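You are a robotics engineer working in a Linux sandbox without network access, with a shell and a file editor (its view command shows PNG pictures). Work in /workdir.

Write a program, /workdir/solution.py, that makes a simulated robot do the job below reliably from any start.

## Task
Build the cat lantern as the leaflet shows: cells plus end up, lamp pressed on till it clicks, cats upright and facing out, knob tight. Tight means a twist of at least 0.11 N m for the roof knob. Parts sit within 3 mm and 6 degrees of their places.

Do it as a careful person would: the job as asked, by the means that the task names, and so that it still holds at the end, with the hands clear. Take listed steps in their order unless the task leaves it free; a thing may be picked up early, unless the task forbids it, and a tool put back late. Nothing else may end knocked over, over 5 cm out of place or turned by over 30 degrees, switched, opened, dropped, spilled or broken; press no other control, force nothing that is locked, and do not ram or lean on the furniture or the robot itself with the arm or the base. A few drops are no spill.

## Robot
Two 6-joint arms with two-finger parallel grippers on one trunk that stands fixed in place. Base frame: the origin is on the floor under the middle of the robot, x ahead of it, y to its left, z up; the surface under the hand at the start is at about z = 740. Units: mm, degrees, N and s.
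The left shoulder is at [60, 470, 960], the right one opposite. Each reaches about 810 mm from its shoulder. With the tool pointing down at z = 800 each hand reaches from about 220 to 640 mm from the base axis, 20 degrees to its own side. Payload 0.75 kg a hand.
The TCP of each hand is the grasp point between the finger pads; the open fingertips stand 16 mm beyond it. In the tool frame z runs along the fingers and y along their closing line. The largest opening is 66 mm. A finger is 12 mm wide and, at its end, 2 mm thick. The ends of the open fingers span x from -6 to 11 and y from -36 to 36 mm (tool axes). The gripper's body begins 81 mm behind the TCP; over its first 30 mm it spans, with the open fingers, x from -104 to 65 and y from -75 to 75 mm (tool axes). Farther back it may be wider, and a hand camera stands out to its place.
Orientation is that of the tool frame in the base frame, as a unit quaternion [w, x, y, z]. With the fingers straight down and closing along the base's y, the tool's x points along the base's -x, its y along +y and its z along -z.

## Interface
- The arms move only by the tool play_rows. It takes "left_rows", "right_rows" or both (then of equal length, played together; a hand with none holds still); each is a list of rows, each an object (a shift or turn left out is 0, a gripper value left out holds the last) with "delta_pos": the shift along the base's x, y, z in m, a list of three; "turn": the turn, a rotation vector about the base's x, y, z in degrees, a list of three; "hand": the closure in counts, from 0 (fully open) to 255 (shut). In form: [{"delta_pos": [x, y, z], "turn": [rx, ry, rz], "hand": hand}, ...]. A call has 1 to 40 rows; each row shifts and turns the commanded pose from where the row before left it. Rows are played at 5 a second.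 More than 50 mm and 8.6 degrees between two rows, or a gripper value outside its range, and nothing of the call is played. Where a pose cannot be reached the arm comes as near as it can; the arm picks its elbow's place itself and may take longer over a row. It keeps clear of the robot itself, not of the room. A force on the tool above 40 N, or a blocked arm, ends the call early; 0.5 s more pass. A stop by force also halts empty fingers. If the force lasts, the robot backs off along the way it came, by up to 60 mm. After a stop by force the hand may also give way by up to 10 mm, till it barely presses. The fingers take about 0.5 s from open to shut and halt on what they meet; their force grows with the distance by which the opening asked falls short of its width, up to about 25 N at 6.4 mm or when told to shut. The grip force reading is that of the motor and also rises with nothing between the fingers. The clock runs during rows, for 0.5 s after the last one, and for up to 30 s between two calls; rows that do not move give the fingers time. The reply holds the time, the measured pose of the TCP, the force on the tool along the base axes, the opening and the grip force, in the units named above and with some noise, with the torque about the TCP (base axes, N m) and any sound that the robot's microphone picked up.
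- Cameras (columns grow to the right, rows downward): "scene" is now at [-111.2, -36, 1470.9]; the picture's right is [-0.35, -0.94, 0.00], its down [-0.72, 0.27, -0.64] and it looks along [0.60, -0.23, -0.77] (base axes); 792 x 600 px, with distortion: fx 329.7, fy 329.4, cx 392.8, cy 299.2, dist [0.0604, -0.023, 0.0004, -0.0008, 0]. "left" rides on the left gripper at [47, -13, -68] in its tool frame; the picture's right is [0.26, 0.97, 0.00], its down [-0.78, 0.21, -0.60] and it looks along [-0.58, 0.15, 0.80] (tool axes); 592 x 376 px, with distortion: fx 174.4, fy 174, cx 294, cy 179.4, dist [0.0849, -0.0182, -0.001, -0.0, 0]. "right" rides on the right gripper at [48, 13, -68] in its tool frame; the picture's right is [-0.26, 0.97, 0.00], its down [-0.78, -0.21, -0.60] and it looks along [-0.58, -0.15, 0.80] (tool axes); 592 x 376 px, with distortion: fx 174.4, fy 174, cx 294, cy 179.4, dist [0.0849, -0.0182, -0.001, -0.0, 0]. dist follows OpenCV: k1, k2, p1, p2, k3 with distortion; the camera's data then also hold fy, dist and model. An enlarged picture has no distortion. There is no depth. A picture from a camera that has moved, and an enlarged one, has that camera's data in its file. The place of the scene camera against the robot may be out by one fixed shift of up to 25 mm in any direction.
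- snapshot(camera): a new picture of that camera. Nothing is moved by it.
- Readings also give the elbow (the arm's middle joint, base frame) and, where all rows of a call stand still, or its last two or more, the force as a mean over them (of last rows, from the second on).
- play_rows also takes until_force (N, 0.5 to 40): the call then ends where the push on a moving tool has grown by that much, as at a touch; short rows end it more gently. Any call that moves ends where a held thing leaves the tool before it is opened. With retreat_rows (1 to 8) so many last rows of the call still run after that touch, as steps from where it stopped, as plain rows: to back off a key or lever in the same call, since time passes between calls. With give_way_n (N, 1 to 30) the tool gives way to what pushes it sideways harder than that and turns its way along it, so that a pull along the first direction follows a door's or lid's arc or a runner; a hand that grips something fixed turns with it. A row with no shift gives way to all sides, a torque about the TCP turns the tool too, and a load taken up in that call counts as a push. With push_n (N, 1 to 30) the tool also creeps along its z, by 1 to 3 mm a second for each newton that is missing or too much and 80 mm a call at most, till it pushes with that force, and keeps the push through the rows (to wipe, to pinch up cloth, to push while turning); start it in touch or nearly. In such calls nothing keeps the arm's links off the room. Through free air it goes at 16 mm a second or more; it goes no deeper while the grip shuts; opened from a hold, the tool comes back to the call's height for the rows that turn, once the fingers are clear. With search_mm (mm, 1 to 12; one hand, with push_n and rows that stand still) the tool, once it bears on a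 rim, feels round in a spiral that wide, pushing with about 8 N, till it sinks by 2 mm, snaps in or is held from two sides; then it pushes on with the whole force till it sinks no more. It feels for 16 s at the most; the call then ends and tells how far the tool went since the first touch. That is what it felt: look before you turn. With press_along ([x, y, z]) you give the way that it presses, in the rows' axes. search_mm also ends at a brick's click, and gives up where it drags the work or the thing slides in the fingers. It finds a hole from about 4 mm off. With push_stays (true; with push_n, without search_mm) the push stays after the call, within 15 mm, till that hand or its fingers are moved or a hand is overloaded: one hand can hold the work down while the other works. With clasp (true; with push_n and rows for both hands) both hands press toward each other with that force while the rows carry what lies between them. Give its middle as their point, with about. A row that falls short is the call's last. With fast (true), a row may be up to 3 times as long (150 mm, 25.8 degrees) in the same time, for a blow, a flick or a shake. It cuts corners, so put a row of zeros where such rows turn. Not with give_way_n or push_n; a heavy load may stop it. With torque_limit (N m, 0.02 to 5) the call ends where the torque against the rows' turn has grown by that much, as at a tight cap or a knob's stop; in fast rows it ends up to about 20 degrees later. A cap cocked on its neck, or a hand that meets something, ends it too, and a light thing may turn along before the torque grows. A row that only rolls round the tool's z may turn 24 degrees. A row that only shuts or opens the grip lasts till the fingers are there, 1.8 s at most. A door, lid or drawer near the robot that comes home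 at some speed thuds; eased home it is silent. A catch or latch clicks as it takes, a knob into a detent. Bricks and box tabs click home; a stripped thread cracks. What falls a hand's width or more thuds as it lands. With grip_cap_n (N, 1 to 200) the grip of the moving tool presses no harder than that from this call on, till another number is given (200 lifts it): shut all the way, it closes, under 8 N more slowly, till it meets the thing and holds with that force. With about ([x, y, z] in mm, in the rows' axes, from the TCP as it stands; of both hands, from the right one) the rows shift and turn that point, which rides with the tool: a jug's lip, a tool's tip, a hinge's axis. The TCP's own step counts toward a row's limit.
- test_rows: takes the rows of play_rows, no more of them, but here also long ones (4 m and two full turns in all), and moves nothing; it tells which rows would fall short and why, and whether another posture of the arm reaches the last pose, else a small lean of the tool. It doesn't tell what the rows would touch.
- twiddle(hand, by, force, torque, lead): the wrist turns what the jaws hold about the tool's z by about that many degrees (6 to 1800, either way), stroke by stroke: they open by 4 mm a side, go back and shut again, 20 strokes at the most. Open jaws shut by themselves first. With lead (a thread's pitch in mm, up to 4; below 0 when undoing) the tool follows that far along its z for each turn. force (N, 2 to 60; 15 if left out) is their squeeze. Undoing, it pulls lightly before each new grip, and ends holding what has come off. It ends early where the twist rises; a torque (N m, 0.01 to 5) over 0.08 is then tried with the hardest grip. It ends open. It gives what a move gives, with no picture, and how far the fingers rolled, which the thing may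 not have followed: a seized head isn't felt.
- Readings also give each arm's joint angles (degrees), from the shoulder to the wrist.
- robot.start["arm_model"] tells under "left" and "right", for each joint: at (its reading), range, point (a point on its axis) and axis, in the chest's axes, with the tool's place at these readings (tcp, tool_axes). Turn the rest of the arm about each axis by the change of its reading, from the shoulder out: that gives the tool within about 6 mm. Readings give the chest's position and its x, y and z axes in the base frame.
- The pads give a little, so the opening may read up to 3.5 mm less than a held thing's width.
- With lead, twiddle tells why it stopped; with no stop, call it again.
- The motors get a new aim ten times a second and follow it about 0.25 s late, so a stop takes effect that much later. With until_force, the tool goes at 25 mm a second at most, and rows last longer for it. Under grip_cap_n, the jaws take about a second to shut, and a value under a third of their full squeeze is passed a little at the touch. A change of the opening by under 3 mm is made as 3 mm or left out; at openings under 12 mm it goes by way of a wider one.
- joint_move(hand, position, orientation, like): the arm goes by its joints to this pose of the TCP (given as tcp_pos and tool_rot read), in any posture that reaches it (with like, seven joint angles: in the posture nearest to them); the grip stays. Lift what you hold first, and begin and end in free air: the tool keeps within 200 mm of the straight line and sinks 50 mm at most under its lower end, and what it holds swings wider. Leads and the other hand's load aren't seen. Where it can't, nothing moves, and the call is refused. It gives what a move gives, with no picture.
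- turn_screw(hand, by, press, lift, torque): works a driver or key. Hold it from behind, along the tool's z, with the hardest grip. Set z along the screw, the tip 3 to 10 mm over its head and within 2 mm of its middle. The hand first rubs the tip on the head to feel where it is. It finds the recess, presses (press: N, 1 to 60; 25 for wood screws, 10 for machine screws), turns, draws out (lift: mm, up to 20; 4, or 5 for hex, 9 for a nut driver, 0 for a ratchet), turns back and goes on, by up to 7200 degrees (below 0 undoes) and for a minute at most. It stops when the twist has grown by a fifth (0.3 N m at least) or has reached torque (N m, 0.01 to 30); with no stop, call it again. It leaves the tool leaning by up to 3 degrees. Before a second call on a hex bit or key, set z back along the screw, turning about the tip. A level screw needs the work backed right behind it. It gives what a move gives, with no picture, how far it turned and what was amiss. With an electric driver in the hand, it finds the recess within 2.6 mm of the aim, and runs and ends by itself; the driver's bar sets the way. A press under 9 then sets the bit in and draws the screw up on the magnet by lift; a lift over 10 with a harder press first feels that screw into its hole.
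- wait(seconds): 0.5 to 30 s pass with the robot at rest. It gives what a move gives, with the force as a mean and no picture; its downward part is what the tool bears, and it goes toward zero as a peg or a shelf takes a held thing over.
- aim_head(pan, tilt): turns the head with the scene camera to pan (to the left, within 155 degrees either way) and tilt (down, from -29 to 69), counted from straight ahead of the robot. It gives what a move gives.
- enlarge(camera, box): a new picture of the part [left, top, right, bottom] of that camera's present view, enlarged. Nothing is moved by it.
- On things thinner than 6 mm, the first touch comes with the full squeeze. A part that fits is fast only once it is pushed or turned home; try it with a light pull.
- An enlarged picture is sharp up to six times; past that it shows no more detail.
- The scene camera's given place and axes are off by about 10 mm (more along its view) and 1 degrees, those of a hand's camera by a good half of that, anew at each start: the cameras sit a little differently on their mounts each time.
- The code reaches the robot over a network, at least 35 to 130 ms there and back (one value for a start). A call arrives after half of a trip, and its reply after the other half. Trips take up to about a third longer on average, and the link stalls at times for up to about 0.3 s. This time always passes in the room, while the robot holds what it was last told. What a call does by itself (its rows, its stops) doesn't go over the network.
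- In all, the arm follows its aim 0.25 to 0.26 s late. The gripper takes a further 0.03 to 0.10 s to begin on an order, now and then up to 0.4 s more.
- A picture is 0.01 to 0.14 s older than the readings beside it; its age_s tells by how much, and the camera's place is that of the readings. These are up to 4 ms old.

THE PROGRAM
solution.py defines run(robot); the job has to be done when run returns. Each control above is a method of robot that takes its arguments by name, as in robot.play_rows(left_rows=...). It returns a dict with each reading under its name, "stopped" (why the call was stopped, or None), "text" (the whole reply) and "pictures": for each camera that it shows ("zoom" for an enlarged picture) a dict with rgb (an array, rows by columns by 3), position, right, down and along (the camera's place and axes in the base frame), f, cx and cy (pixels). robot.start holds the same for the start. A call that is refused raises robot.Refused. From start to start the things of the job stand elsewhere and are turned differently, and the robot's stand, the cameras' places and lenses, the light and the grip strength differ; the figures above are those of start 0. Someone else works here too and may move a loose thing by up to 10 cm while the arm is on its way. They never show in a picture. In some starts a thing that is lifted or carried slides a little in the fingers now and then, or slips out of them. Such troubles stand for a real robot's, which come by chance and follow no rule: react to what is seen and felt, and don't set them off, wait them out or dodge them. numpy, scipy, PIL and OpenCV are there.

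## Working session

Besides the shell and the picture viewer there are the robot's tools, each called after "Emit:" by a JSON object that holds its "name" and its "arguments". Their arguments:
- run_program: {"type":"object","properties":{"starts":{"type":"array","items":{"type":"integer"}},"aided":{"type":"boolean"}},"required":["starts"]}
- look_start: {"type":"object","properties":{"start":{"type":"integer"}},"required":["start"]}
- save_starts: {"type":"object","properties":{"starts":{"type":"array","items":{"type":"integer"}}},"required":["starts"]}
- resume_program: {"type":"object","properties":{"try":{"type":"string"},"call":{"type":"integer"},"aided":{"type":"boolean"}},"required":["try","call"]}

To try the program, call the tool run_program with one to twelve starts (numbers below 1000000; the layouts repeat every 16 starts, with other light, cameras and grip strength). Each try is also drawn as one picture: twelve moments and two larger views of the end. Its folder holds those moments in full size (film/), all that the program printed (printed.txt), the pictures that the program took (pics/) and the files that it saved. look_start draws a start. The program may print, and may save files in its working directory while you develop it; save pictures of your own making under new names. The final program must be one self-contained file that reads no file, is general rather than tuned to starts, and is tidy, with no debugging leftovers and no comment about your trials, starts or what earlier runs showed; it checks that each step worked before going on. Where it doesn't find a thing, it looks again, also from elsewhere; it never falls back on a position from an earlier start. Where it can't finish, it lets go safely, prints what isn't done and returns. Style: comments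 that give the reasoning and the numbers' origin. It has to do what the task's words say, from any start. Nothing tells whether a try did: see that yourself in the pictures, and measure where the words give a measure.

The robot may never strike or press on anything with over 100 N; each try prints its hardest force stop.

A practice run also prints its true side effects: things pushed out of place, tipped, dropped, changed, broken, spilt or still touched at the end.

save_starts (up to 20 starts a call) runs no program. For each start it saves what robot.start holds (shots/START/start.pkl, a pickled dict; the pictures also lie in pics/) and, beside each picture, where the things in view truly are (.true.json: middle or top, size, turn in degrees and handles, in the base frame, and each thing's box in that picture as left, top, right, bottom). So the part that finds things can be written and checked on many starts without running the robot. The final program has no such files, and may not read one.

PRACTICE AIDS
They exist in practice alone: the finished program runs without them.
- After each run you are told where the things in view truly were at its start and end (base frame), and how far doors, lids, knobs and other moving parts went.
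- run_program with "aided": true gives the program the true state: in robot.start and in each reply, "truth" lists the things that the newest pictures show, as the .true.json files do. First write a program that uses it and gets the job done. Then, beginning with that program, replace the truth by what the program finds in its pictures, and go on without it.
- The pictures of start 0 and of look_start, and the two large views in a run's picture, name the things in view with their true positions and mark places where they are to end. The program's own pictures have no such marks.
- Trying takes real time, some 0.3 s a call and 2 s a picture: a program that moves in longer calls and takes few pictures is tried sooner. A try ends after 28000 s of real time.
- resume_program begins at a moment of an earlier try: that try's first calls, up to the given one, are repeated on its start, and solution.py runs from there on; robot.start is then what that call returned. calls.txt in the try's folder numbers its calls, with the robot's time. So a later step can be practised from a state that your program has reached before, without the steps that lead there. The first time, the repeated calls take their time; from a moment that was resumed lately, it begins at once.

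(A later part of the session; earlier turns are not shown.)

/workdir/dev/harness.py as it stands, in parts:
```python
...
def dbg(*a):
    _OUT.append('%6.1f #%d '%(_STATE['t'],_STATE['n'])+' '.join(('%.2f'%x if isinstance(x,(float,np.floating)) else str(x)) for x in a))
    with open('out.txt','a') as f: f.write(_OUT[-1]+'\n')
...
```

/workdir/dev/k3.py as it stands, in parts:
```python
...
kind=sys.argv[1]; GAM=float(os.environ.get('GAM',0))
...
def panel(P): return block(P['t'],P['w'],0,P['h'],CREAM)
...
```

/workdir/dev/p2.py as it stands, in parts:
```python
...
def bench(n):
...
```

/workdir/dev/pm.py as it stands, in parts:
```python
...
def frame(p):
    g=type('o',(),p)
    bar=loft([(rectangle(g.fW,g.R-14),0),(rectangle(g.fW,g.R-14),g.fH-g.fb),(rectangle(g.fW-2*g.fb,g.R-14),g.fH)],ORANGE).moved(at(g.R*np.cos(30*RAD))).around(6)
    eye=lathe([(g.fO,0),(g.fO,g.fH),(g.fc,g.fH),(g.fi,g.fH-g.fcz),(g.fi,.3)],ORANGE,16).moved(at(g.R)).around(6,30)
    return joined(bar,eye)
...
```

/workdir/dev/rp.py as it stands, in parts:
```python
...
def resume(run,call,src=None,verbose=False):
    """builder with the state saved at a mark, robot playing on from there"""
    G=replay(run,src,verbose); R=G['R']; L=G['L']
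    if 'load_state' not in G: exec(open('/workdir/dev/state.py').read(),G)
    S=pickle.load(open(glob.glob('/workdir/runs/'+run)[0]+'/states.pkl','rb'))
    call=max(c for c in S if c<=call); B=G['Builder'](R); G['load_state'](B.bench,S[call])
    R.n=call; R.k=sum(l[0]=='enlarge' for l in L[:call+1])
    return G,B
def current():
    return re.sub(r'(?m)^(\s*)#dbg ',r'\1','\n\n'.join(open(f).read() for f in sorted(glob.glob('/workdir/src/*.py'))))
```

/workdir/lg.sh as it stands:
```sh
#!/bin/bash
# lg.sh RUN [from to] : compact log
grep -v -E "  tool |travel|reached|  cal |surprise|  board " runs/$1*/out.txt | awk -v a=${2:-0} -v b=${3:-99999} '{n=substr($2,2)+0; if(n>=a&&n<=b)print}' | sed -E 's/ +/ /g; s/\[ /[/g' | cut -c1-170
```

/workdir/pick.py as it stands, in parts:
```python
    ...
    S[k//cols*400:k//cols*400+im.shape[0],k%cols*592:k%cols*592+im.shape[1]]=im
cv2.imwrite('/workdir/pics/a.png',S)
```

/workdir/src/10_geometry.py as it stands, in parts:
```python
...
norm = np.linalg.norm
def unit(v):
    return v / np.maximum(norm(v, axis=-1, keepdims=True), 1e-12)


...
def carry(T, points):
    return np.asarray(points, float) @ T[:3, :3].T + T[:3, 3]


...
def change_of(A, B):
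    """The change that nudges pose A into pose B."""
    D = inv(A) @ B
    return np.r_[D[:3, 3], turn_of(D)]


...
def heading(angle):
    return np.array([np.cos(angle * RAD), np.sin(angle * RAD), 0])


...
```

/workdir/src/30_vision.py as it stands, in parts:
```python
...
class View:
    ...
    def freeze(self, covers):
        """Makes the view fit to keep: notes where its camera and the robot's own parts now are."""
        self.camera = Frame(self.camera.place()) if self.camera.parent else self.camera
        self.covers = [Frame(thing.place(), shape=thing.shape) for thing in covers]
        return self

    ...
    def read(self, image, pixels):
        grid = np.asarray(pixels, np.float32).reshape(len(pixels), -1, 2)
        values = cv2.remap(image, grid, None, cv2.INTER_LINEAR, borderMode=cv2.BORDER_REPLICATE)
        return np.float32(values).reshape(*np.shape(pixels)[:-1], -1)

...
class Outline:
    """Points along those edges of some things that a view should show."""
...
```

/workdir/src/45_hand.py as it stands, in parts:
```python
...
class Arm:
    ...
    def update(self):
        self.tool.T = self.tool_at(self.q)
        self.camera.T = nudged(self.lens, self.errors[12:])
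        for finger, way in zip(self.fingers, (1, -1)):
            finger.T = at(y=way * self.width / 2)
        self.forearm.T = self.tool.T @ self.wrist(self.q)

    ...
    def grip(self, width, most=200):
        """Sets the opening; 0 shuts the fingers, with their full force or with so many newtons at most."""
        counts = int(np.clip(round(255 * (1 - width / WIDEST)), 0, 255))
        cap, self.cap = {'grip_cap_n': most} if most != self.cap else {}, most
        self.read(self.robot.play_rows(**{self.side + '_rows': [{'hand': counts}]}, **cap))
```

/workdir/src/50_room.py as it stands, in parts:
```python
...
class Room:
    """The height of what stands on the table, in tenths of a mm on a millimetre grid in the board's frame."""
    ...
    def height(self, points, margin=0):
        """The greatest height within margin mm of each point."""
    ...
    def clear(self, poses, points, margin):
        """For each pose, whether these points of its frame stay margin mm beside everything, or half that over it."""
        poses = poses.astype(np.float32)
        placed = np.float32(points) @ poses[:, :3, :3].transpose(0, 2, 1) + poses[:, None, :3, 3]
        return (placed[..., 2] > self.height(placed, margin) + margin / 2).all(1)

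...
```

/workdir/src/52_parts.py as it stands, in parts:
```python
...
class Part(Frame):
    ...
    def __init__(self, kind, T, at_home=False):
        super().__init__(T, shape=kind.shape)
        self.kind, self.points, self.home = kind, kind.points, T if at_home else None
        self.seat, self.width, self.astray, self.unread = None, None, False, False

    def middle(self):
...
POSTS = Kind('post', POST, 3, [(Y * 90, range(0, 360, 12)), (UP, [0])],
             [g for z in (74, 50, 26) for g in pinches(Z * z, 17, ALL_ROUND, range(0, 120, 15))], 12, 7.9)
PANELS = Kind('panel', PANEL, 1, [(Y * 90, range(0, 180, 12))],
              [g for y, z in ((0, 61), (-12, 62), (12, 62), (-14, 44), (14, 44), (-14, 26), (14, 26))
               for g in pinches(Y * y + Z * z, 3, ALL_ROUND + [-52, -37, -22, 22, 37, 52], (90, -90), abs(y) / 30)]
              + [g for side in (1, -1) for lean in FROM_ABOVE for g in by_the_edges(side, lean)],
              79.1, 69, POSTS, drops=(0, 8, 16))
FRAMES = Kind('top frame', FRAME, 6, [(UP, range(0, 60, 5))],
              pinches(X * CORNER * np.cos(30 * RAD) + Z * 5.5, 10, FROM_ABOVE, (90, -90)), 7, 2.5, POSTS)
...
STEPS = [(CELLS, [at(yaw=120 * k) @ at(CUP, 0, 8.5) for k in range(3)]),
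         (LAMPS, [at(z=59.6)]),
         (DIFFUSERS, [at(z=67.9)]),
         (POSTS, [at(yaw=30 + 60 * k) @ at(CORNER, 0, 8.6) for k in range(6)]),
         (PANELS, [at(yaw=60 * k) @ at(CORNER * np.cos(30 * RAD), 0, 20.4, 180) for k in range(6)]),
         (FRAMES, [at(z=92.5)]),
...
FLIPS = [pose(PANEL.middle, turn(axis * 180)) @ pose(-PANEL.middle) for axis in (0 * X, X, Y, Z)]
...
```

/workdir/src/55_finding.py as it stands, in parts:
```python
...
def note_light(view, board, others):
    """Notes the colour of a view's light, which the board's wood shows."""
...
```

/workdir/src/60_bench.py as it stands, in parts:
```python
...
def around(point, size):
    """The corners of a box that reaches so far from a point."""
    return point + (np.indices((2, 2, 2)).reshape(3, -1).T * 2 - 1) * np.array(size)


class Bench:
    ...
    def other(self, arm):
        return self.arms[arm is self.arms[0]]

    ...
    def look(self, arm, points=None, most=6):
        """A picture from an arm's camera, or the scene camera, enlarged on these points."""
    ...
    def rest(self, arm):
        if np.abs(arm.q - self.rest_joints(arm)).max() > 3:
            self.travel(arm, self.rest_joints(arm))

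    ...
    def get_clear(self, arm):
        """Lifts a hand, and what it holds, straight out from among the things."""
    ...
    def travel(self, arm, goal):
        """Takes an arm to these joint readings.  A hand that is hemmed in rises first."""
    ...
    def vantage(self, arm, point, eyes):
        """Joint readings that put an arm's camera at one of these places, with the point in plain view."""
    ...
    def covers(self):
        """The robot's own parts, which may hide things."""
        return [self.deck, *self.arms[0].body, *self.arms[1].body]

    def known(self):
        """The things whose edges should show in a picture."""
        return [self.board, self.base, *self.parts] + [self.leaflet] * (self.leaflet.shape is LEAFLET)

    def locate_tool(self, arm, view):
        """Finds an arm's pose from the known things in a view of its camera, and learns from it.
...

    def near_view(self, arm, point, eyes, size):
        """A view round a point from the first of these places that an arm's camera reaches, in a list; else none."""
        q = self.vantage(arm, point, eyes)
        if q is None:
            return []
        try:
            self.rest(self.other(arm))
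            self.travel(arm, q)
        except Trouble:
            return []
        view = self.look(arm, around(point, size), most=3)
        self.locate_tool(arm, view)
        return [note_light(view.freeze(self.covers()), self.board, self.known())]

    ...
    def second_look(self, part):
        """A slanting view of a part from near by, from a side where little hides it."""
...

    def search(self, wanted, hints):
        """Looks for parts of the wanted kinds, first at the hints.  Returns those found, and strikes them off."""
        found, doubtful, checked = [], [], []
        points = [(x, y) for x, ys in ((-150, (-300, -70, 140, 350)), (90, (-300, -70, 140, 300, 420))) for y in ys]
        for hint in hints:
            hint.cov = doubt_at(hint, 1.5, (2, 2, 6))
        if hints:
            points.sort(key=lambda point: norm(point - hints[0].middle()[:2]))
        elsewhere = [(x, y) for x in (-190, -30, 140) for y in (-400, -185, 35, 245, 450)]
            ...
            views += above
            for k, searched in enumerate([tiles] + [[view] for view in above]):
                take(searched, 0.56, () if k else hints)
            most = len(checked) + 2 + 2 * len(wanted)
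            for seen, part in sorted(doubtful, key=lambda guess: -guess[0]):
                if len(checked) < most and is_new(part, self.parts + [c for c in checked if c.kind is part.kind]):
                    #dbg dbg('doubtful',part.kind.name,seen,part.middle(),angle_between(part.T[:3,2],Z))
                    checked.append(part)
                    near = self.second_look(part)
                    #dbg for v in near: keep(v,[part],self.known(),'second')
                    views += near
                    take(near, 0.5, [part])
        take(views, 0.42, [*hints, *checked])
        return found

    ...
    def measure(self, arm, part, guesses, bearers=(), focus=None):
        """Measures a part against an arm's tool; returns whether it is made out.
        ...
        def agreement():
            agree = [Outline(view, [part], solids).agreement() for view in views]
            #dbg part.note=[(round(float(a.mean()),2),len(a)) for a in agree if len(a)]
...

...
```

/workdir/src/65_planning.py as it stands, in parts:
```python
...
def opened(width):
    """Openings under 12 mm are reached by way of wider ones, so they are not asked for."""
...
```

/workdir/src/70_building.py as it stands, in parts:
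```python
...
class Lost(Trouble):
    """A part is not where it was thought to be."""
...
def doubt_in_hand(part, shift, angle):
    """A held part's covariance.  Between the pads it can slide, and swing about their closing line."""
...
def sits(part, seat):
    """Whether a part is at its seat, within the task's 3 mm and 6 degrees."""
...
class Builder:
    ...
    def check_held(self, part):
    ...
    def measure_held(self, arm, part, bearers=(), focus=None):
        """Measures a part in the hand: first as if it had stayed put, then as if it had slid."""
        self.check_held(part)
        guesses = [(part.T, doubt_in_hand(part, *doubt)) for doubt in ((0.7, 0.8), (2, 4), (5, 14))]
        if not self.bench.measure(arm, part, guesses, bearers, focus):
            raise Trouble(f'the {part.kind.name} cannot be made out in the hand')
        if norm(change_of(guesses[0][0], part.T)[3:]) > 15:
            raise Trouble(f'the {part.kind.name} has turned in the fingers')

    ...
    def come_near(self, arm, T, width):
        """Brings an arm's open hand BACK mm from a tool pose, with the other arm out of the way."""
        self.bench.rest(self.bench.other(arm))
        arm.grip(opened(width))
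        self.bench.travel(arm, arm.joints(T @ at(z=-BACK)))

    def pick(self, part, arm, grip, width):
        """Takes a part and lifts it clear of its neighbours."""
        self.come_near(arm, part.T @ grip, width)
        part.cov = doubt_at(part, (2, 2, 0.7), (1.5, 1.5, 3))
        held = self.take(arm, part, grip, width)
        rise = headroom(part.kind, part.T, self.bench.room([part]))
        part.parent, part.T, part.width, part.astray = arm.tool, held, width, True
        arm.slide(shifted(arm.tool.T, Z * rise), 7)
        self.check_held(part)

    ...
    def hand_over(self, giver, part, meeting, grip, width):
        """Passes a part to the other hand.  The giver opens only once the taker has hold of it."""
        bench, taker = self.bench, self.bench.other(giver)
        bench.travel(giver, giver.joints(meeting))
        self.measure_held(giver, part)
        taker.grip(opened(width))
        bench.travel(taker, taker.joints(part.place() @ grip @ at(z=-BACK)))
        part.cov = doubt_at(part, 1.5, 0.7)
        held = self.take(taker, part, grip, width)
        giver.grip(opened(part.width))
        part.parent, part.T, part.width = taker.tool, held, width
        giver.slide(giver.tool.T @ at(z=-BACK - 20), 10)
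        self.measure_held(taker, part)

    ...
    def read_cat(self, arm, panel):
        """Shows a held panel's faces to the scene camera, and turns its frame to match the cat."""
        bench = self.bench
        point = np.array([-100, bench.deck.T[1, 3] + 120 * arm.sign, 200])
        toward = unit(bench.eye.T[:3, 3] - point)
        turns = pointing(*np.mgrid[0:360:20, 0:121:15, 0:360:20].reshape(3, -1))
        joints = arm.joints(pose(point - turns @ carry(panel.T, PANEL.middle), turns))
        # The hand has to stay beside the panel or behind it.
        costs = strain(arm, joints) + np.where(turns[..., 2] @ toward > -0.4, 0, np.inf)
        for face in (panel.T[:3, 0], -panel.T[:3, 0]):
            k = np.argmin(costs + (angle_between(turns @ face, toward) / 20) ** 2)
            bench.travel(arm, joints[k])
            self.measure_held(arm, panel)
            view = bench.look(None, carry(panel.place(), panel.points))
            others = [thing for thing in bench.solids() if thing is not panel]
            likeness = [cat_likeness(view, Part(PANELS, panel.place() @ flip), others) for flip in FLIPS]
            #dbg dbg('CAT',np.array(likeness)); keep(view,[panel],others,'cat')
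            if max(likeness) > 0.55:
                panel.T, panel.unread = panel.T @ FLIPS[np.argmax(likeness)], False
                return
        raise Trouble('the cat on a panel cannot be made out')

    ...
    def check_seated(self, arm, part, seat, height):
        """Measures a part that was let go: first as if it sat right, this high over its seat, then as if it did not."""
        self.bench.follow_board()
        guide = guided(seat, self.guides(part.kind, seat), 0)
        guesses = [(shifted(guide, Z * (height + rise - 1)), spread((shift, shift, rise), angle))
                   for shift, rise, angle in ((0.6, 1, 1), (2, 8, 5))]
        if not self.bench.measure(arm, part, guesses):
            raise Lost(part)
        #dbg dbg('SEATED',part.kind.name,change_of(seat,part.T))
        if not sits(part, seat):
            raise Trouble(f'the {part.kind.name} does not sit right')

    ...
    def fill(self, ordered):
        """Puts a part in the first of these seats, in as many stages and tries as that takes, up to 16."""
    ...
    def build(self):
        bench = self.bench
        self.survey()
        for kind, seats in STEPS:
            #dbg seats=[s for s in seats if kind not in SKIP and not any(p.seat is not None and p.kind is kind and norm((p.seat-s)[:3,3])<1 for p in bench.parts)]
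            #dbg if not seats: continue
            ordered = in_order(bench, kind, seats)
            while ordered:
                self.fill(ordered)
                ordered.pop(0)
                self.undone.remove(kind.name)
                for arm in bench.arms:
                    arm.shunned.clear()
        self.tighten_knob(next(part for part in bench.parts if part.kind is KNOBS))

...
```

```bash
cd /workdir && python - <<'E'
def sub(f,a,b):
    s=open(f).read(); assert s.count(a)==1,(f,a[:50],s.count(a)); open(f,'w').write(s.replace(a,b))
sub('src/70_building.py','''        self.bench.rest(self.bench.other(arm))
        arm.grip(opened(width))
''','''        self.bench.rest(self.bench.other(arm))
        # The fingers may still be beside the last part's top.
        self.bench.get_clear(arm)
        arm.grip(opened(width))
''')
s=open('src/60_bench.py').read()
a=s.index('    def near_view(');b=s.index('    def search(')
s=s[:a]+'''    def go_to_see(self, arm, point, eyes):
        """Takes an arm's camera to the first of these places that it reaches; returns whether there is one."""
        q = self.vantage(arm, point, eyes)
        if q is not None:
            with suppress(Trouble):
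                self.rest(self.other(arm))
                self.travel(arm, q)
                return True
        return False

    def close_in(self, part):
        """Takes a camera near a part, aslant, on a side where little hides it.  Returns its arm, if one gets there."""
        room, points, middle = Room(self.known()), carry(part.T, part.points[::7]), part.middle()

        def hidden(eye):
            lines = points + np.linspace(0.02, 1, 60)[:, None, None] * (eye - points)
            return round((room.height(lines) > lines[..., 2]).any(0).mean(), 1)

        eyes = sorted((middle + (110 + part.shape.radius) * unit(heading(azimuth) + Z * slope)
                       for slope in (1, 2) for azimuth in range(0, 360, 30)), key=hidden)
        arms = sorted(self.arms, key=lambda arm: norm(arm.stand[:3, 3] - middle))
        return next((arm for arm in arms if self.go_to_see(arm, middle, eyes)), None)

    def near_view(self, arm, point, size):
        """A view round a point from an arm's camera, kept for searching."""
        view = self.look(arm, around(point, size), most=3)
        self.locate_tool(arm, view)
        return note_light(view.freeze(self.covers()), self.board, self.known())

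    def views_from_above(self, points):
        """Views of these points of the table, each taken by the nearer arm."""
        views = []
        for arm in self.arms:
            for point in (np.array([x, y, 10]) for x, y in points if (y > 50) == (arm.sign > 0)):
                home = unit((arm.stand[:3, 3] - point) * [1, 1, 0])
                if self.go_to_see(arm, point, [point + Z * 220 + home * k for k in (0, 50, 100, 160)]):
                    views.append(self.near_view(arm, point, (125, 125, 20)))
        return views

'''+s[b:]
open('src/60_bench.py','w').write(s)
sub('src/60_bench.py','''                    near = self.second_look(part)
''','''                    arm = self.close_in(part)
                    near = [self.near_view(arm, part.middle(), 30 + part.shape.radius)] if arm else []
''')
sub('src/70_building.py','''        if not self.bench.measure(arm, part, guesses):
            raise Lost(part)
        #dbg dbg('SEATED',part.kind.name,change_of(seat,part.T))
''','''        seen = self.bench.measure(arm, part, guesses)
        if not (seen and sits(part, seat)):
            # Between its neighbours little of it may show, so it gets a look from a better side.
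            #dbg dbg('LOOK AGAIN',part.kind.name,seen,change_of(seat,part.T))
            arm = self.bench.close_in(part)
            seen = self.bench.measure(arm, part, guesses) if arm else seen
        if not seen:
            raise Lost(part)
        #dbg dbg('SEATED',part.kind.name,change_of(seat,part.T))
''')
E
grep -n "second_look\|near_view" src/*; ./lg.sh 026_start160 | grep -B14 -A12 "does not sit" | cut -c1-200
```

```text
src/60_bench.py:300:    def near_view(self, arm, point, size):
src/60_bench.py:313:                    views.append(self.near_view(arm, point, (125, 125, 20)))
src/60_bench.py:355:                    near = [self.near_view(arm, part.middle(), 30 + part.shape.radius)] if arm else []
1063.7 #656 measure panel [(0.88, 66), (0.84, 255)] [0.8 0.75 0.74] [0.22 -0.31 0.34 -0.29 0.2 -0.87]
1068.0 #657 down 84.10 0 [-0.89 -0.23 -1.6 ] [-0.7 0.7 -2.4]
1068.0 #661 measure panel [(0.92, 71), (0.91, 252), (0.89, 196)] [0.87] [-0.01 0.38 0.04 0.12 0.02 -0.04]
1068.0 #661 line [0.42 0.28 -0. -0.22 -0.16 0.89] 82.01
1072.9 #662 down 69.50 0 [0.56 0.03 0.18] [0.8 -0.2 -2. ]
1074.4 #663 down 68.50 2 [-0.84 -2.27 -1.54] [-0.4 -4.2 -0.9]
1074.4 #667 measure panel [(0.85, 74), (0.94, 218), (0.94, 211)] [0.9] [-0.05 -0.19 -0.18 -0.28 0.05 -0. ]
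1074.4 #667 line [0.67 -1.15 0. -0.44 -0.19 -0.68] 67.50
1078.3 #668 down 60 0 [0.02 -0.93 0.14] [0.6 2.1 -3.8]
1080.7 #669 down 42 0 [-1.23 -0.82 -0.75] [1. -1.6 -2.9]
1083.3 #670 down 24 0 [-0.12 0.76 0.43] [2.6 6.6 -2.9]
1085.3 #671 down 16 0 [0.62 0.65 0.32] [-0.7 2.1 -2.4]
1088.9 #677 measure panel [(0.89, 74), (1.0, 28)] [0.72 0.73] [0.61 -2.9 0.93 -3.09 -0.59 -1.57]
1088.9 #677 SEATED panel [0.92 -3.32 0.93 -3.09 -0.59 -1.52]
1088.9 #677 TROUBLE the panel does not sit right
1088.9 #677 CHOSE panel [-24.32 39.29 56.47] right tilt 7.00 [0. 0. 61.]
1096.5 #682 measure panel [(0.89, 76), (0.9, 155)] [0.83] [-0.41 2.53 0.34 2.94 -0.01 1.4 ]
1099.3 #686 measure panel [(0.89, 75), (0.91, 140)] [0.84] [-0.18 1.3 0.42 0.64 0.06 0.02]
1105.7 #689 gripped panel 1.90 [0.15 1.16 0.51 0. 0.07 -0.14] [5.2 6.3 0.2]
1109.7 #690 bring right 0.16 0 inf inf
1111.4 #694 measure panel [(0.88, 161), (0.83, 248)] [0.8 0.75 0.75] [-0.03 -0.96 -0.44 -0.11 -0.13 -0.08]
1116.4 #695 down 84.10 0 [0.73 -0.31 -0.59] [4.3 7.9 -0.3]
1116.4 #699 measure panel [(0.92, 142), (0.87, 242), (0.95, 259)] [0.87] [-0.11 -0.04 0.62 0.12 0.04 -0. ]
1116.4 #699 line [0.79 -0.31 -0. -0.18 -0.12 0.24] 84.36
1121.7 #700 down 69.50 0 [0.71 0.19 -0.97] [1.5 2.7 -0.8]
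1121.7 #704 measure panel [(0.93, 125), (0.87, 240), (0.96, 255)] [0.87] [-0.09 -0.47 0.44 -0.15 0.03 -0.1 ]
1121.7 #704 line [0.07 0.4 0. -0.14 -0.01 0.09] 68.88
```

```bash
cd /workdir && cat tr.sh lg.sh; grep -n "does not sit" runs/02[0-6]_start*/out.txt | cut -c1-150; sed -n 1,60p src/55_finding.py
```

```text
#!/bin/bash
# tr.sh RUN : troubles per start
for d in runs/$1_start*; do echo -n "${d#runs/}: "; grep -E "TROUBLE|BLOCKED|GAVE|NARROW|GET CLEAR|doubtful|Traceback|reply" $d/out.txt | grep -v -E "heard|torque|twist" | sed -E 's/ +/ /g; s/^ ?[0-9.]+ //; s/\[[^]]*\]//g' | cut -c1-90 | awk '{printf "%s | ", $0} END{print ""}' | cut -c1-900; done
#!/bin/bash
# lg.sh RUN [from to] : compact log
grep -v -E "  tool |travel|reached|  cal |surprise|  board " runs/$1*/out.txt | awk -v a=${2:-0} -v b=${3:-99999} '{n=substr($2,2)+0; if(n>=a&&n<=b)print}' | sed -E 's/ +/ /g; s/\[ /[/g' | cut -c1-170
runs/020_start72/out.txt:579:1068.1 #718 TROUBLE the panel does not sit right
runs/020_start74/out.txt:79: 212.1 #88 TROUBLE the cell does not sit right
runs/020_start76/out.txt:88: 209.1 #97 TROUBLE the cell does not sit right
runs/020_start76/out.txt:429: 768.7 #519 TROUBLE the panel does not sit right
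runs/020_start79/out.txt:552: 929.5 #675 TROUBLE the panel does not sit right
runs/023_start86/out.txt:473: 970.7 #593 TROUBLE the panel does not sit right
runs/025_start96/out.txt:538:1061.3 #667 TROUBLE the panel does not sit right
runs/025_start99/out.txt:517: 980.0 #626 TROUBLE the panel does not sit right
runs/026_start160/out.txt:543:1088.9 #677 TROUBLE the panel does not sit right
runs/026_start166/out.txt:467: 911.7 #588 TROUBLE the panel does not sit right
# ---------------------------------------------------------------- finding loose parts
# Edges that no known thing explains mark the spots.  There each way that a part can lie is
# tried against the edges, and the best guesses are fitted and checked for their colours.

SEARCHED = (-250, 185, -480, 540)     # the table's near part, from its edge to the leaflet: x, x, y, y
# How far light and shade move the hues of a colour.  The cells' glossy blue mirrors the wood, and
# the diffuser glows.
SHADING = {BLUE: (0.5, 0.3, 0.33), WHITE: (0.3, 0.08, 0.12), AMBER: (0.35, 0.2, 0.25), GOLD: (0.4, 0.12, 0.2),
           BROWN: (0.25, 0.1, 0.14), YELLOW: (0.3, 0.1, 0.2), CREAM: (0.3, 0.08, 0.13), BLACK: (0.5, 0.15, 0.2),
           ORANGE: (0.3, 0.15, 0.2), IVORY: (0.22, 0.08, 0.12), COAL: (0.35, 0.12, 0.15), AZURE: (0.45, 0.2, 0.25)}


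def doubt_at(part, shift, angle):
    """A part's covariance from deviations along and about the board's axes, at the part's middle."""
    J = transfer(inv(pose(part.middle())) @ part.place())
    return J @ spread(shift, angle) @ J.T


def sightings(views, part, most=3):
    """The views that show a part largest."""
    middle = part.middle()
    sizes = [v.f / carry(inv(v.camera.place()), middle)[2] * v.inside(v.project(middle), -10) for v in views]
    return [views[k] for k in np.argsort(sizes)[::-1][:most] if sizes[k] > 0]


def hues(rgb):
    """A colour's brightness, red against green and green against blue, as logarithms."""
    level = np.log(np.asarray(rgb, float) + 12)
    return np.stack([level.mean(-1), level[..., 0] - level[..., 1], level[..., 1] - level[..., 2]], -1)


def shown(view, spots, thing, others):
    """The colour that a thing has at each of these pixels; -1 where it does not show."""
    triangles, owners = view.surfaces([thing] + [t for t in others if t is not thing] + view.covers)
    owners = np.r_[owners, [[-1, 0]]][view.cast(triangles, spots)[1]]
    mine = (owners[:, 0] == 0) & view.inside(spots)
    return np.where(mine[:, None], thing.shape.colours[owners[:, 1] * mine], -1)


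def note_light(view, board, others):
    """Notes the colour of a view's light, which the board's wood shows."""
    spots = np.stack(np.meshgrid(np.arange(8, view.size[0], 16), np.arange(8, view.size[1], 16)), -1).reshape(-1, 2)
    spots = spots[(shown(view, spots, board, others) == WOOD).all(1)]
    if len(spots) >= 20:
        view.light = hues(np.percentile(view.read(view.smooth, spots), 60, axis=0)) - hues(WOOD)
    return view


def colour_match(views, part, others):
    """How well the pictures have the part's colours where it should show: 0 to 1."""
    misses = {}
    for view in views:
        corners = view.project(carry(part.place(), part.points[::5]))
        spots = np.stack(np.meshgrid(*np.linspace(corners.min(0), corners.max(0), 22).T), -1).reshape(-1, 2)
        colours = shown(view, spots, part, others)
        # Upright faces are lit mostly by the wood, and take on its hue.
        if part.kind is PANELS and abs(part.T[2, 0]) < 0.25 or part.kind is POSTS and abs(part.T[2, 2]) > 0.85:
            colours[colours[:, 0] >= 0] = CREAM if part.kind is PANELS else BLACK
        # A cell that lies mirrors the light from above instead.
        if part.kind is CELLS and abs(part.T[2, 2]) < 0.5:
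```

```bash
cd /workdir && ./tr.sh 026 | cut -c1-400; ./lg.sh 026_start167 | grep -n "BLOCKED panel" | head; cat build.py | head -70
```

```text
026_start160: #60 travel left 3  NARROW | #677 TROUBLE the panel does not sit right | 
026_start161: #53 doubtful cell 0.54  90.27 | #55 doubtful knob 0.54  16.45 | 
026_start162: #944 TROUBLE knob e(f'the fingers did not get hold of the {part.kind.name}') | 
026_start163: #53 doubtful diffuser 0.53  89.21 | 
026_start164: #53 doubtful cell 0.49  0.09 | #55 doubtful knob 0.39  67.58 | #71 travel left 3  NARROW | 
026_start165: #295 BLOCKED post | #700 reply play_rows stopped in row 8 (right hand): the held thing left the tool; the comm | #700 TROUBLE the right arm met something on its way | #728 TROUBLE the fingers did not get hold of the top frame | #740 reply play_rows stopped in row 7 (right hand): the held thing left the tool; the comm | #740 TROUBLE the right arm met something on its way | 
026_start166: #588 TROUBLE the panel does not sit right | #588 GET CLEAR left 0.54 | 
026_start167: #53 doubtful knob 0.55  57.84 | #521 BLOCKED panel | #536 BLOCKED panel | #546 BLOCKED panel | #556 BLOCKED panel | #566 BLOCKED panel | #576 BLOCKED panel | #578 TROUBLE the panel does not go into its seat | 
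026_start168: #51 doubtful cell 0.53  87.89 | #605 TROUBLE the panel is not where it was | #639 reply play_rows stopped in row 11 (right hand): the held thing left the tool; the com | #639 TROUBLE the right arm met something on its way | #770 TROUBLE the panel is not where it was | #873 TROUBLE the panel is not where it was | #888 doubtful panel 0.38  90.52 | #890 doubtful panel 0.31  18.48 | #892
026_start169: #754 TROUBLE the roof is not where it was | 
026_start170: #224 TROUBLE the fingers did not get hold of the diffuser | #229 TROUBLE the diffuser is not where it was | #583 BLOCKED panel | #593 BLOCKED panel | #643 BLOCKED panel | 
026_start171: #53 doubtful cell 0.55  88.76 | #377 BLOCKED post | #562 BLOCKED panel | #572 BLOCKED panel | #582 BLOCKED panel | #592 BLOCKED panel | #602 BLOCKED panel | #612 BLOCKED panel | #619 TROUBLE the panel does not go into its seat | #632 BLOCKED panel | #642 BLOCKED panel | #652 BLOCKED panel | #667 BLOCKED panel | #677 BLOCKED panel | #687 BLOCKED panel | #689 TROUBLE the panel does not
259: 820.0 #521 BLOCKED panel
270: 838.5 #536 BLOCKED panel
278: 852.2 #546 BLOCKED panel
286: 868.5 #556 BLOCKED panel
294: 882.1 #566 BLOCKED panel
302: 898.8 #576 BLOCKED panel
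import glob,sys,re,pickle,base64,zlib
# build.py                             -> final solution.py
# build.py dev [file.py] [RUN:CALL]... -> with the logging harness, an experiment, and states for resume_program
src='\n\n'.join(open(f).read() for f in sorted(glob.glob('/workdir/src/*.py')))
if len(sys.argv)>1:
    src=re.sub(r'(?m)^(\s*)#dbg ',r'\1',src)
    src+=open('/workdir/dev/state.py').read()+'\nSKIP=[]\n'; S={}
    for f in sys.argv[2:]:
        if ':' not in f: src+='\n'+open(f).read(); continue
        run,call=f.split(':'); d='/workdir/runs/'+run
        r=[x[2] for x in pickle.load(open(d+'/log.pkl','rb'))[:int(call)+1] if 't' in x[2]][-1]
        S[round(r['t'],1)]=pickle.load(open(d+'/states.pkl','rb'))[int(call)]
    src+='\nSTATES=pickle.loads(zlib.decompress(base64.b64decode(%r)))\n'%base64.b64encode(zlib.compress(pickle.dumps(S)))
    src+=open('/workdir/dev/harness.py').read()
else:
    src=re.sub(r'(?m)^\s*#dbg .*\n','',src)
compile(src,'solution.py','exec')
open('/workdir/solution.py','w').write(src); print(len(src.split('\n')),'lines')
```

```bash
cd /workdir && ./lg.sh 026_start167 495 600 | grep -v "down" | cut -c1-190
```

```text
 774.4 #496 measure panel [(0.14, 7), (0.92, 66)] [0.72 0.67] [-0.01 0.05 0.37 0.01 0.07 -0.83]
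 774.4 #496 SEATED panel [0.16 0.55 0.37 0.01 0.07 -0.65]
 774.4 #496 mem 268
 774.4 #496 CHOSE panel [103.61 245. 35.47] right tilt 52.00 [0. -12. 62.]
 784.1 #501 measure panel [(0.95, 119), (0.9, 222)] [0.84] [-0.19 -0. 0.26 0.04 1.17 0.09]
 794.3 #507 gripped panel 1.80 [0.32 -0.73 0.13 0.04 0.11 -0.09] [-5.8 -3.6 0.4]
 796.6 #508 bring right 5.59 16 inf inf
 801.1 #512 measure panel [(0.86, 189), (0.89, 148)] [0.71 0.69 0.76] [-0.35 7.88 -5.52 -5.57 -0.23 1.05]
 806.0 #517 measure panel [(0.85, 191), (0.77, 177), (0.73, 96)] [0.72 0.67 0.65] [0.26 0.18 -0.52 0.13 -0.28 0.13]
 806.0 #517 line [-0.53 -0.09 0. 0.33 -0.27 0.38] 84.46
 820.0 #521 BLOCKED panel
 821.9 #527 measure panel [(0.71, 190), (0.78, 179), (0.79, 106)] [0.72 0.69 0.67] [0.12 -1.27 0.3 -0.28 -0.06 0.03]
 821.9 #527 line [-1.89 -1.93 0. -0.24 0.02 -0.19] 84.08
 827.4 #532 measure panel [(0.77, 190), (0.83, 178), (0.81, 97)] [0.76 0.7 0.71] [0.04 -0.02 0.29 0.24 0.01 -0.04]
 827.4 #532 line [-1.85 -0.79 0. 0.12 0.07 0.15] 85.27
 838.5 #536 BLOCKED panel
 840.7 #542 measure panel [(0.79, 189), (0.8, 181), (0.8, 105)] [0.76 0.72 0.71] [-0.04 -0.37 0.48 0.18 0.09 -0.04]
 840.7 #542 line [-1.34 -1.04 0. 0.07 0.11 0.24] 84.54
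 852.2 #546 BLOCKED panel
 854.4 #552 measure panel [(0.83, 189), (0.81, 180), (0.82, 105)] [0.77 0.72 0.71] [0.02 0.21 0.07 0.03 -0.02 0.08]
 854.4 #552 line [-1.35 -0.77 0. 0.12 0.04 0.12] 84.13
 868.5 #556 BLOCKED panel
 870.5 #562 measure panel [(0.82, 189), (0.81, 187), (0.72, 111)] [0.77 0.72 0.71] [0.04 -0.68 0.53 0.02 0.03 -0.08]
 870.5 #562 line [-1.27 -1.69 -0. 0.08 -0.09 0.19] 84.85
 882.1 #566 BLOCKED panel
 884.3 #572 measure panel [(0.79, 190), (0.79, 185), (0.74, 118)] [0.75 0.7 0.7 ] [0.04 -0.53 0.45 -0.26 0.01 0.08]
 884.3 #572 line [-1.45 -0.5 -0. -0.21 0.07 0.08] 84.25
 898.8 #576 BLOCKED panel
 901.1 #578 TROUBLE the panel does not go into its seat
 901.1 #578 bring right 10.59 16 inf 13.36
 908.3 #582 measure panel [(0.8, 192), (0.79, 186)] [0.75 0.72 0.72] [0.12 -0.68 -0.25 -0.65 -0.12 0.1 ]
 913.0 #587 measure panel [(0.81, 192), (0.92, 221), (0.95, 168)] [0.77 0.72 0.81] [-0.15 -4.45 3.91 6.48 0.59 -1.41]
 913.0 #587 line [-0.77 -4.54 0. 6.5 0.36 -1.11] 87.69
 918.9 #592 measure panel [(0.95, 191), (0.94, 208), (0.96, 165)] [0.91] [0.03 0.14 -0.52 0.01 -0.08 0.01]
 918.9 #592 line [-0.62 -1.07 -0. 0.03 -0.05 0.11] 83.20
 923.7 #597 measure panel [(0.92, 173), (0.95, 208), (0.95, 184)] [0.9] [-0.03 0.21 -0.06 0.15 0.02 -0.01]
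 923.7 #597 line [-0.43 -0.19 -0. 0.28 0.16 -0.03] 67.67
```

```bash
cd /workdir && python - <<'E'
def sub(f,a,b):
    s=open(f).read(); assert s.count(a)==1,(f,a[:50],s.count(a)); open(f,'w').write(s.replace(a,b))
sub('src/70_building.py','''        """Measures a part in the hand: first as if it had stayed put, then as if it had slid."""
        self.check_held(part)
        guesses = [(part.T, doubt_in_hand(part, *doubt)) for doubt in ((0.7, 0.8), (2, 4), (5, 14))]
''','''        """Measures a part in the hand: first as if it had stayed put, then as if it had slid."""
        self.check_held(part)
        guesses = [(part.T, doubt_in_hand(part, *doubt)) for doubt in ((0.7, 0.8), (2, 4), (5, 14))]
        if norm(change_of(part.gripped, part.T)) > 3:
            # A slide that was seen from a poor side may not have been one.
            guesses.append((part.gripped, doubt_in_hand(part, 1, 1.5)))
''')
sub('src/70_building.py','''        part.parent, part.T, part.width, part.astray = arm.tool, held, width, True
''','''        part.hold(arm, held, width)
''')
sub('src/70_building.py','''        part.parent, part.T, part.width = taker.tool, held, width
''','''        part.hold(taker, held, width)
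''')
sub('src/70_building.py','''                panel.T, panel.unread = panel.T @ FLIPS[np.argmax(likeness)], False
''','''                panel.hold(arm, panel.T @ FLIPS[np.argmax(likeness)], panel.width)
                panel.unread = False
''')
sub('src/52_parts.py','''        self.seat, self.width, self.astray, self.unread = None, None, False, False
''','''        self.seat, self.gripped, self.width, self.astray, self.unread = None, None, None, False, False

    def hold(self, arm, T, width):
        """Notes that an arm's fingers have shut on it, to this width, with T as its pose in the tool's frame."""
        self.parent, self.T, self.gripped, self.width, self.astray = arm.tool, T, T, width, True
''')
E
cat dev/state.py; cd dev; cat > t5.py <<'E'
from rp import *
run,call,until=sys.argv[1],int(sys.argv[2]),int(sys.argv[3])
G,B=resume(run,call,current(),True); G['R'].until=until; b=B.bench; kind=G[sys.argv[4]]
seats=[s for s in dict(G['STEPS'])[kind] if not any(p.seat is not None and p.kind is kind and np.linalg.norm((p.seat-s)[:3,3])<1 for p in b.parts)]
o=G['in_order'](b,kind,seats)
try:
    while o:
        B.fill(o); o.pop(0)
        for a in b.arms: a.shunned.clear()
except (Stop,AssertionError) as e: print('stop',repr(e))
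E
python t5.py 026_start167 496 530 PANELS | grep -v "  tool" | cut -c1-220
```

```text
# ---- dev: state snapshots for resume_program
import pickle, base64, zlib
def slim(start):
    s={a:b for a,b in start.items() if a!='pictures'}
    s['pictures']={a:dict({x:y for x,y in p.items() if x!='rgb'},shape=np.shape(p['rgb'])) for a,p in start['pictures'].items()}
    return s
def dump_state(b):
    return pickle.loads(pickle.dumps(dict(start=slim(b.robot.start),eye=b.eye.T,deck=b.deck.T,leaflet=(b.leaflet.T,b.leaflet.shape is LEAFLET),
        arms=[{k:v for k,v in a.__dict__.items() if isinstance(v,(np.ndarray,float,int)) or k=='sightings'} for a in b.arms],
        parts=[(p.kind.name,{k:v for k,v in p.__dict__.items() if k not in('kind','shape','points','parent')},[a.tool for a in b.arms].index(p.parent) if p.parent else None) for p in b.parts])))
def load_state(b,s):
    b.eye.T,b.deck.T,b.surveyed=s['eye'],s['deck'],True
    b.leaflet=Frame(s['leaflet'][0],shape=LEAFLET if s['leaflet'][1] else WEDGE)
    for a,d in zip(b.arms,s['arms']): a.__dict__.update(d); a.update()
    K={k.name:k for k,_ in STEPS}; b.parts=[]
    for name,d,held in s['parts']:
        p=Part(K[name],d['T']); p.__dict__.update(d); p.parent=None if held is None else b.arms[held].tool; b.parts.append(p)
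def fat(start):
    for p in start['pictures'].values(): p['rgb']=np.zeros(p['shape'],np.uint8)
    return start
CHOSE panel [103.61 245.    35.47] right tilt 52.000000000000014 [  0. -12.  62.]
travel right [28.86 54.78 58.07 60.15 53.07 90.49] 3 78 0.0 1.0 
  measure panel [(0.95, 119), (0.9, 222)] [0.84] [-0.19 -0.    0.26  0.04  1.17  0.09]
  reached [0. 0. 0.] [ 1.42 -0.46 -0.06  0.01  0.21 -0.2 ] [13.5  7.9 -3. ]
  reached [-0.71  0.23  0.03] [ 1.13  0.24 -2.05  0.12 -0.1  -0.12] [-6.8 -3.5  0.6]
  reached [-1.27  0.11  1.06] [-1.9   0.7  -0.22 -0.25 -0.17  0.28] [-8.8 -5.2 -2.5]
  reached [-0.32 -0.24  1.17] [ 0.52 -0.72  0.39  0.07  0.22 -0.14] [15.   8.1 -4. ]
gripped panel 1.8 [ 0.32 -0.73  0.13  0.04  0.11 -0.09] [-5.8 -3.6  0.4]
bring right 5.590551255079992 16 inf inf
travel right [ 11.54  38.72  70.95  35.98 108.24  43.1 ] 3 52 0.01 0.89 
  measure panel [(0.83, 187), (0.85, 159)] [0.71 0.69 0.76] [ 0.02  4.87 -3.83 -6.9  -0.33  1.09]
   surprise right 37.824317890920355 [-0.    0.51  0.26  0.68  0.19 -0.  ] [1 1 1 1 1 1]
  down 84.1 0 [ 2.65 -1.89  1.98] [ 3.1  1.4 -0.4]
differs at 515 enlarge enlarge {'camera': 'scene', 'box': [468, 236, 600, 336]} {'camera': 'scene', 'box': [467, 240, 599, 340]}
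differs at 516 enlarge enlarge {'camera': 'right', 'box': [202, 83, 390, 202]} {'camera': 'right', 'box': [207, 83, 384, 195]}
  measure panel [(0.86, 189), (0.81, 178), (0.8, 99)] [0.69 0.67 0.67 0.66] [ 0.1   1.2  -0.9   0.28 -0.2   0.11]
  line [-0.33 -2.24  0.   -0.85 -0.31  0.41] 85.37495113705063
  down 69.5 0 [ 2.37 -0.37  7.28] [12.   1.3  6.8]
  down 68.5 2 [ 1.71 -0.8   8.24] [-6.4 -1.6  4.5]
  down 67.5 3 [ 1.95 -0.09  9.22] [-3.5 -1.   7.6]
  down 66.5 4 [ 3.53  0.04 10.17] [ 4.7 -0.3  9.3]
BLOCKED panel
  down 84.1 0 [ 1.86 -2.54  0.76] [ 1.6  0.6 -2.7]
differs at 525 enlarge enlarge {'camera': 'scene', 'box': [469, 237, 601, 337]} {'camera': 'scene', 'box': [467, 240, 599, 340]}
differs at 526 enlarge enlarge {'camera': 'right', 'box': [202, 83, 389, 202]} {'camera': 'right', 'box': [208, 83, 383, 195]}
  measure panel [(0.73, 188), (0.8, 180), (0.82, 108)] [0.75 0.68 0.67 0.68] [ 0.09 -0.43 -0.12  0.04 -0.1   0.05]
  line [-1.67 -3.67  0.   -1.13 -0.04  0.02] 84.67000838868987
  down 84.1 0 [ 1.14 -2.77  1.26] [ 3.7  0.3 -0.9]
differs at 530 enlarge enlarge {'camera': 'scene', 'box': [469, 237, 601, 337]} {'camera': 'scene', 'box': [468, 240, 600, 340]}
stop Stop()
```

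```bash
cd /workdir/dev && cat > t6.py <<'E'
from rp import *
run,call,until=sys.argv[1],int(sys.argv[2]),int(sys.argv[3])
G,B=resume(run,call,None,False); G['R'].until=until; b=B.bench; kind=G['PANELS']
globals().update({k:G[k] for k in 'change_of carry Z PANELS POSTS FRAMES STEPS in_order norm inv Outline spread transfer at doubt_in_hand'.split()})
fit=G['fit']; st={}
def myfit(views,things,free,others,wide=True):
    p=things[0]
    if len(things)==1 and getattr(p,'kind',0) is PANELS and p.parent is not None and wide and st.get('n')!=G['R'].n:
        st['n']=G['R'].n; T0,c0=p.T,p.cov; eye=views[0].camera; e0=eye.T; st.setdefault('g',T0)
        print('call',G['R'].n)
        for name,T,d in (('grip',st['g'],(.7,.8)),('now',T0,(.7,.8)),('loose',T0,(5,14))):
            for mode in (0,1,2):
                p.T=T; p.cov=doubt_in_hand(p,*d); eye.T=e0
                if mode==2: fit(views,things,[p,eye],others)
                else: fit(views,things,[p],others)
                if mode==1: fit(views,things,[p,eye],others,False)
                ag=[Outline(v,[p],others).agreement() for v in views]
                print(name,mode,[(round(float(a.mean()),2),len(a)) for a in ag],change_of(st['g'],p.T),change_of(e0,eye.T)[:3])
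                if mode==0 and name!='now':
                    ims=[]
                    for v in views[:2]:
                        im=v.smooth.copy(); o=Outline(v,[p],others,most=1500)
                        for q,a in zip(o.pixels,o.agreement()): cv2.circle(im,tuple(np.round(q*8).astype(int)),6,(0,255,0) if a else (255,0,255),-1,cv2.LINE_AA,3)
                        ims.append(cv2.resize(np.uint8(im[...,::-1]),(int(im.shape[1]*480/im.shape[0]),480)))
                    st.setdefault('ims',[]).append(np.hstack(ims))
        p.T,p.cov,eye.T=T0,c0,e0
    return fit(views,things,free,others,wide)
G['fit']=myfit
seats=[s for s in dict(G['STEPS'])[kind] if not any(p.seat is not None and p.kind is kind and np.linalg.norm((p.seat-s)[:3,3])<1 for p in b.parts)]
o=G['in_order'](b,kind,seats)
try:
    while o:
        B.fill(o); o.pop(0)
except (Stop,AssertionError) as e: print('stop',repr(e))
cv2.imwrite('/workdir/pics/a.png',np.vstack(st['ims'][:2]))
E
python t6.py 026_start167 496 528
```

```text
call 512
grip 0 [(0.8, 188), (0.71, 202)] [-0.32  0.48 -2.95 -0.71 -0.03  0.63] [0. 0. 0.]
grip 1 [(0.81, 192), (0.94, 204)] [ 0.4   0.41 -1.   -0.31 -0.3   0.07] [-0.94  0.49  0.4 ]
grip 2 [(0.87, 194), (0.95, 203)] [ 0.56 -0.19  0.6  -0.32 -0.27  0.14] [-0.85 -0.36  0.29]
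now 0 [(0.8, 188), (0.71, 202)] [-0.32  0.48 -2.95 -0.71 -0.03  0.63] [0. 0. 0.]
now 1 [(0.81, 192), (0.94, 204)] [ 0.4   0.41 -1.   -0.31 -0.3   0.07] [-0.94  0.49  0.4 ]
now 2 [(0.87, 194), (0.95, 203)] [ 0.56 -0.19  0.6  -0.32 -0.27  0.14] [-0.85 -0.36  0.29]
loose 0 [(0.81, 189), (0.88, 152)] [-0.46  8.76 -5.66 -3.64 -0.16  0.9 ] [0. 0. 0.]
loose 1 [(0.82, 189), (0.89, 150)] [-0.37  8.21 -5.13 -4.4  -0.16  0.94] [ 0.07 -0.48  0.04]
loose 2 [(0.87, 195), (0.96, 203)] [ 0.62 -0.48  1.07 -0.44 -0.27  0.18] [-0.75 -0.76  0.27]
call 517
grip 0 [(0.78, 188), (0.48, 215), (0.78, 172)] [-0.49  0.61 -2.36 -0.45  0.05  1.23] [0. 0. 0.]
grip 1 [(0.9, 192), (0.92, 221), (0.95, 178)] [ 0.29  0.97 -0.3   0.28 -0.12 -0.09] [-1.35  0.32  0.53]
grip 2 [(0.89, 193), (0.95, 225), (0.94, 176)] [ 0.36  0.73  1.08  0.44 -0.05 -0.03] [-1.08 -0.84  0.35]
now 0 [(0.79, 192), (0.76, 178), (0.7, 99)] [-0.54  8.59 -6.59 -5.32 -0.24  1.1 ] [0. 0. 0.]
now 1 [(0.83, 191), (0.81, 175), (0.75, 96)] [-0.21  7.99 -5.7  -5.33 -0.36  1.14] [-0.35 -0.05  0.15]
now 2 [(0.86, 191), (0.82, 179), (0.81, 100)] [-0.1   7.04 -4.91 -5.7  -0.36  1.14] [-0.43 -0.1   0.18]
loose 0 [(0.82, 199), (0.71, 168), (0.65, 84)] [-0.78 13.31 -7.5  -4.03 -0.18  1.33] [0. 0. 0.]
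loose 1 [(0.91, 199), (0.7, 171), (0.55, 84)] [-0.82 14.4  -7.27 -3.9  -0.11  1.43] [ 0.07 -0.39  0.04]
loose 2 [(0.88, 192), (0.79, 191), (0.74, 117)] [ 0.18  5.01 -2.95 -6.14 -0.38  1.2 ] [-0.62 -0.25  0.26]
call 527
grip 0 [(0.65, 186), (0.67, 211), (0.85, 178)] [-0.16  0.11 -2.93 -1.   -0.15  0.77] [0. 0. 0.]
grip 1 [(0.88, 192), (0.93, 223), (0.95, 182)] [ 0.34  0.46 -0.57 -0.19 -0.18 -0.04] [-1.23  0.62  0.43]
grip 2 [(0.85, 193), (0.93, 225), (0.95, 183)] [ 0.42  0.23  0.68 -0.03 -0.12  0.01] [-1.1  -0.07  0.43]
now 0 [(0.66, 191), (0.77, 179), (0.82, 103)] [-0.18  7.66 -5.99 -5.39 -0.43  1.2 ] [0. 0. 0.]
now 1 [(0.75, 190), (0.8, 179), (0.82, 106)] [ 0.02  6.69 -5.25 -5.64 -0.5   1.25] [-0.24 -0.    0.11]
now 2 [(0.75, 190), (0.78, 178), (0.8, 103)] [ 0.    6.95 -5.38 -5.75 -0.5   1.28] [-0.23 -0.    0.11]
loose 0 [(0.65, 190), (0.77, 181), (0.8, 105)] [-0.17  7.73 -5.77 -4.65 -0.41  1.15] [0. 0. 0.]
loose 1 [(0.79, 190), (0.78, 194), (0.67, 126)] [ 0.49  2.92 -2.56 -7.81 -0.58  1.42] [-0.53 -0.23  0.24]
loose 2 [(0.79, 191), (0.77, 196), (0.69, 127)] [ 0.48  3.11 -2.68 -7.57 -0.58  1.4 ] [-0.52 -0.22  0.23]
stop Stop()
```

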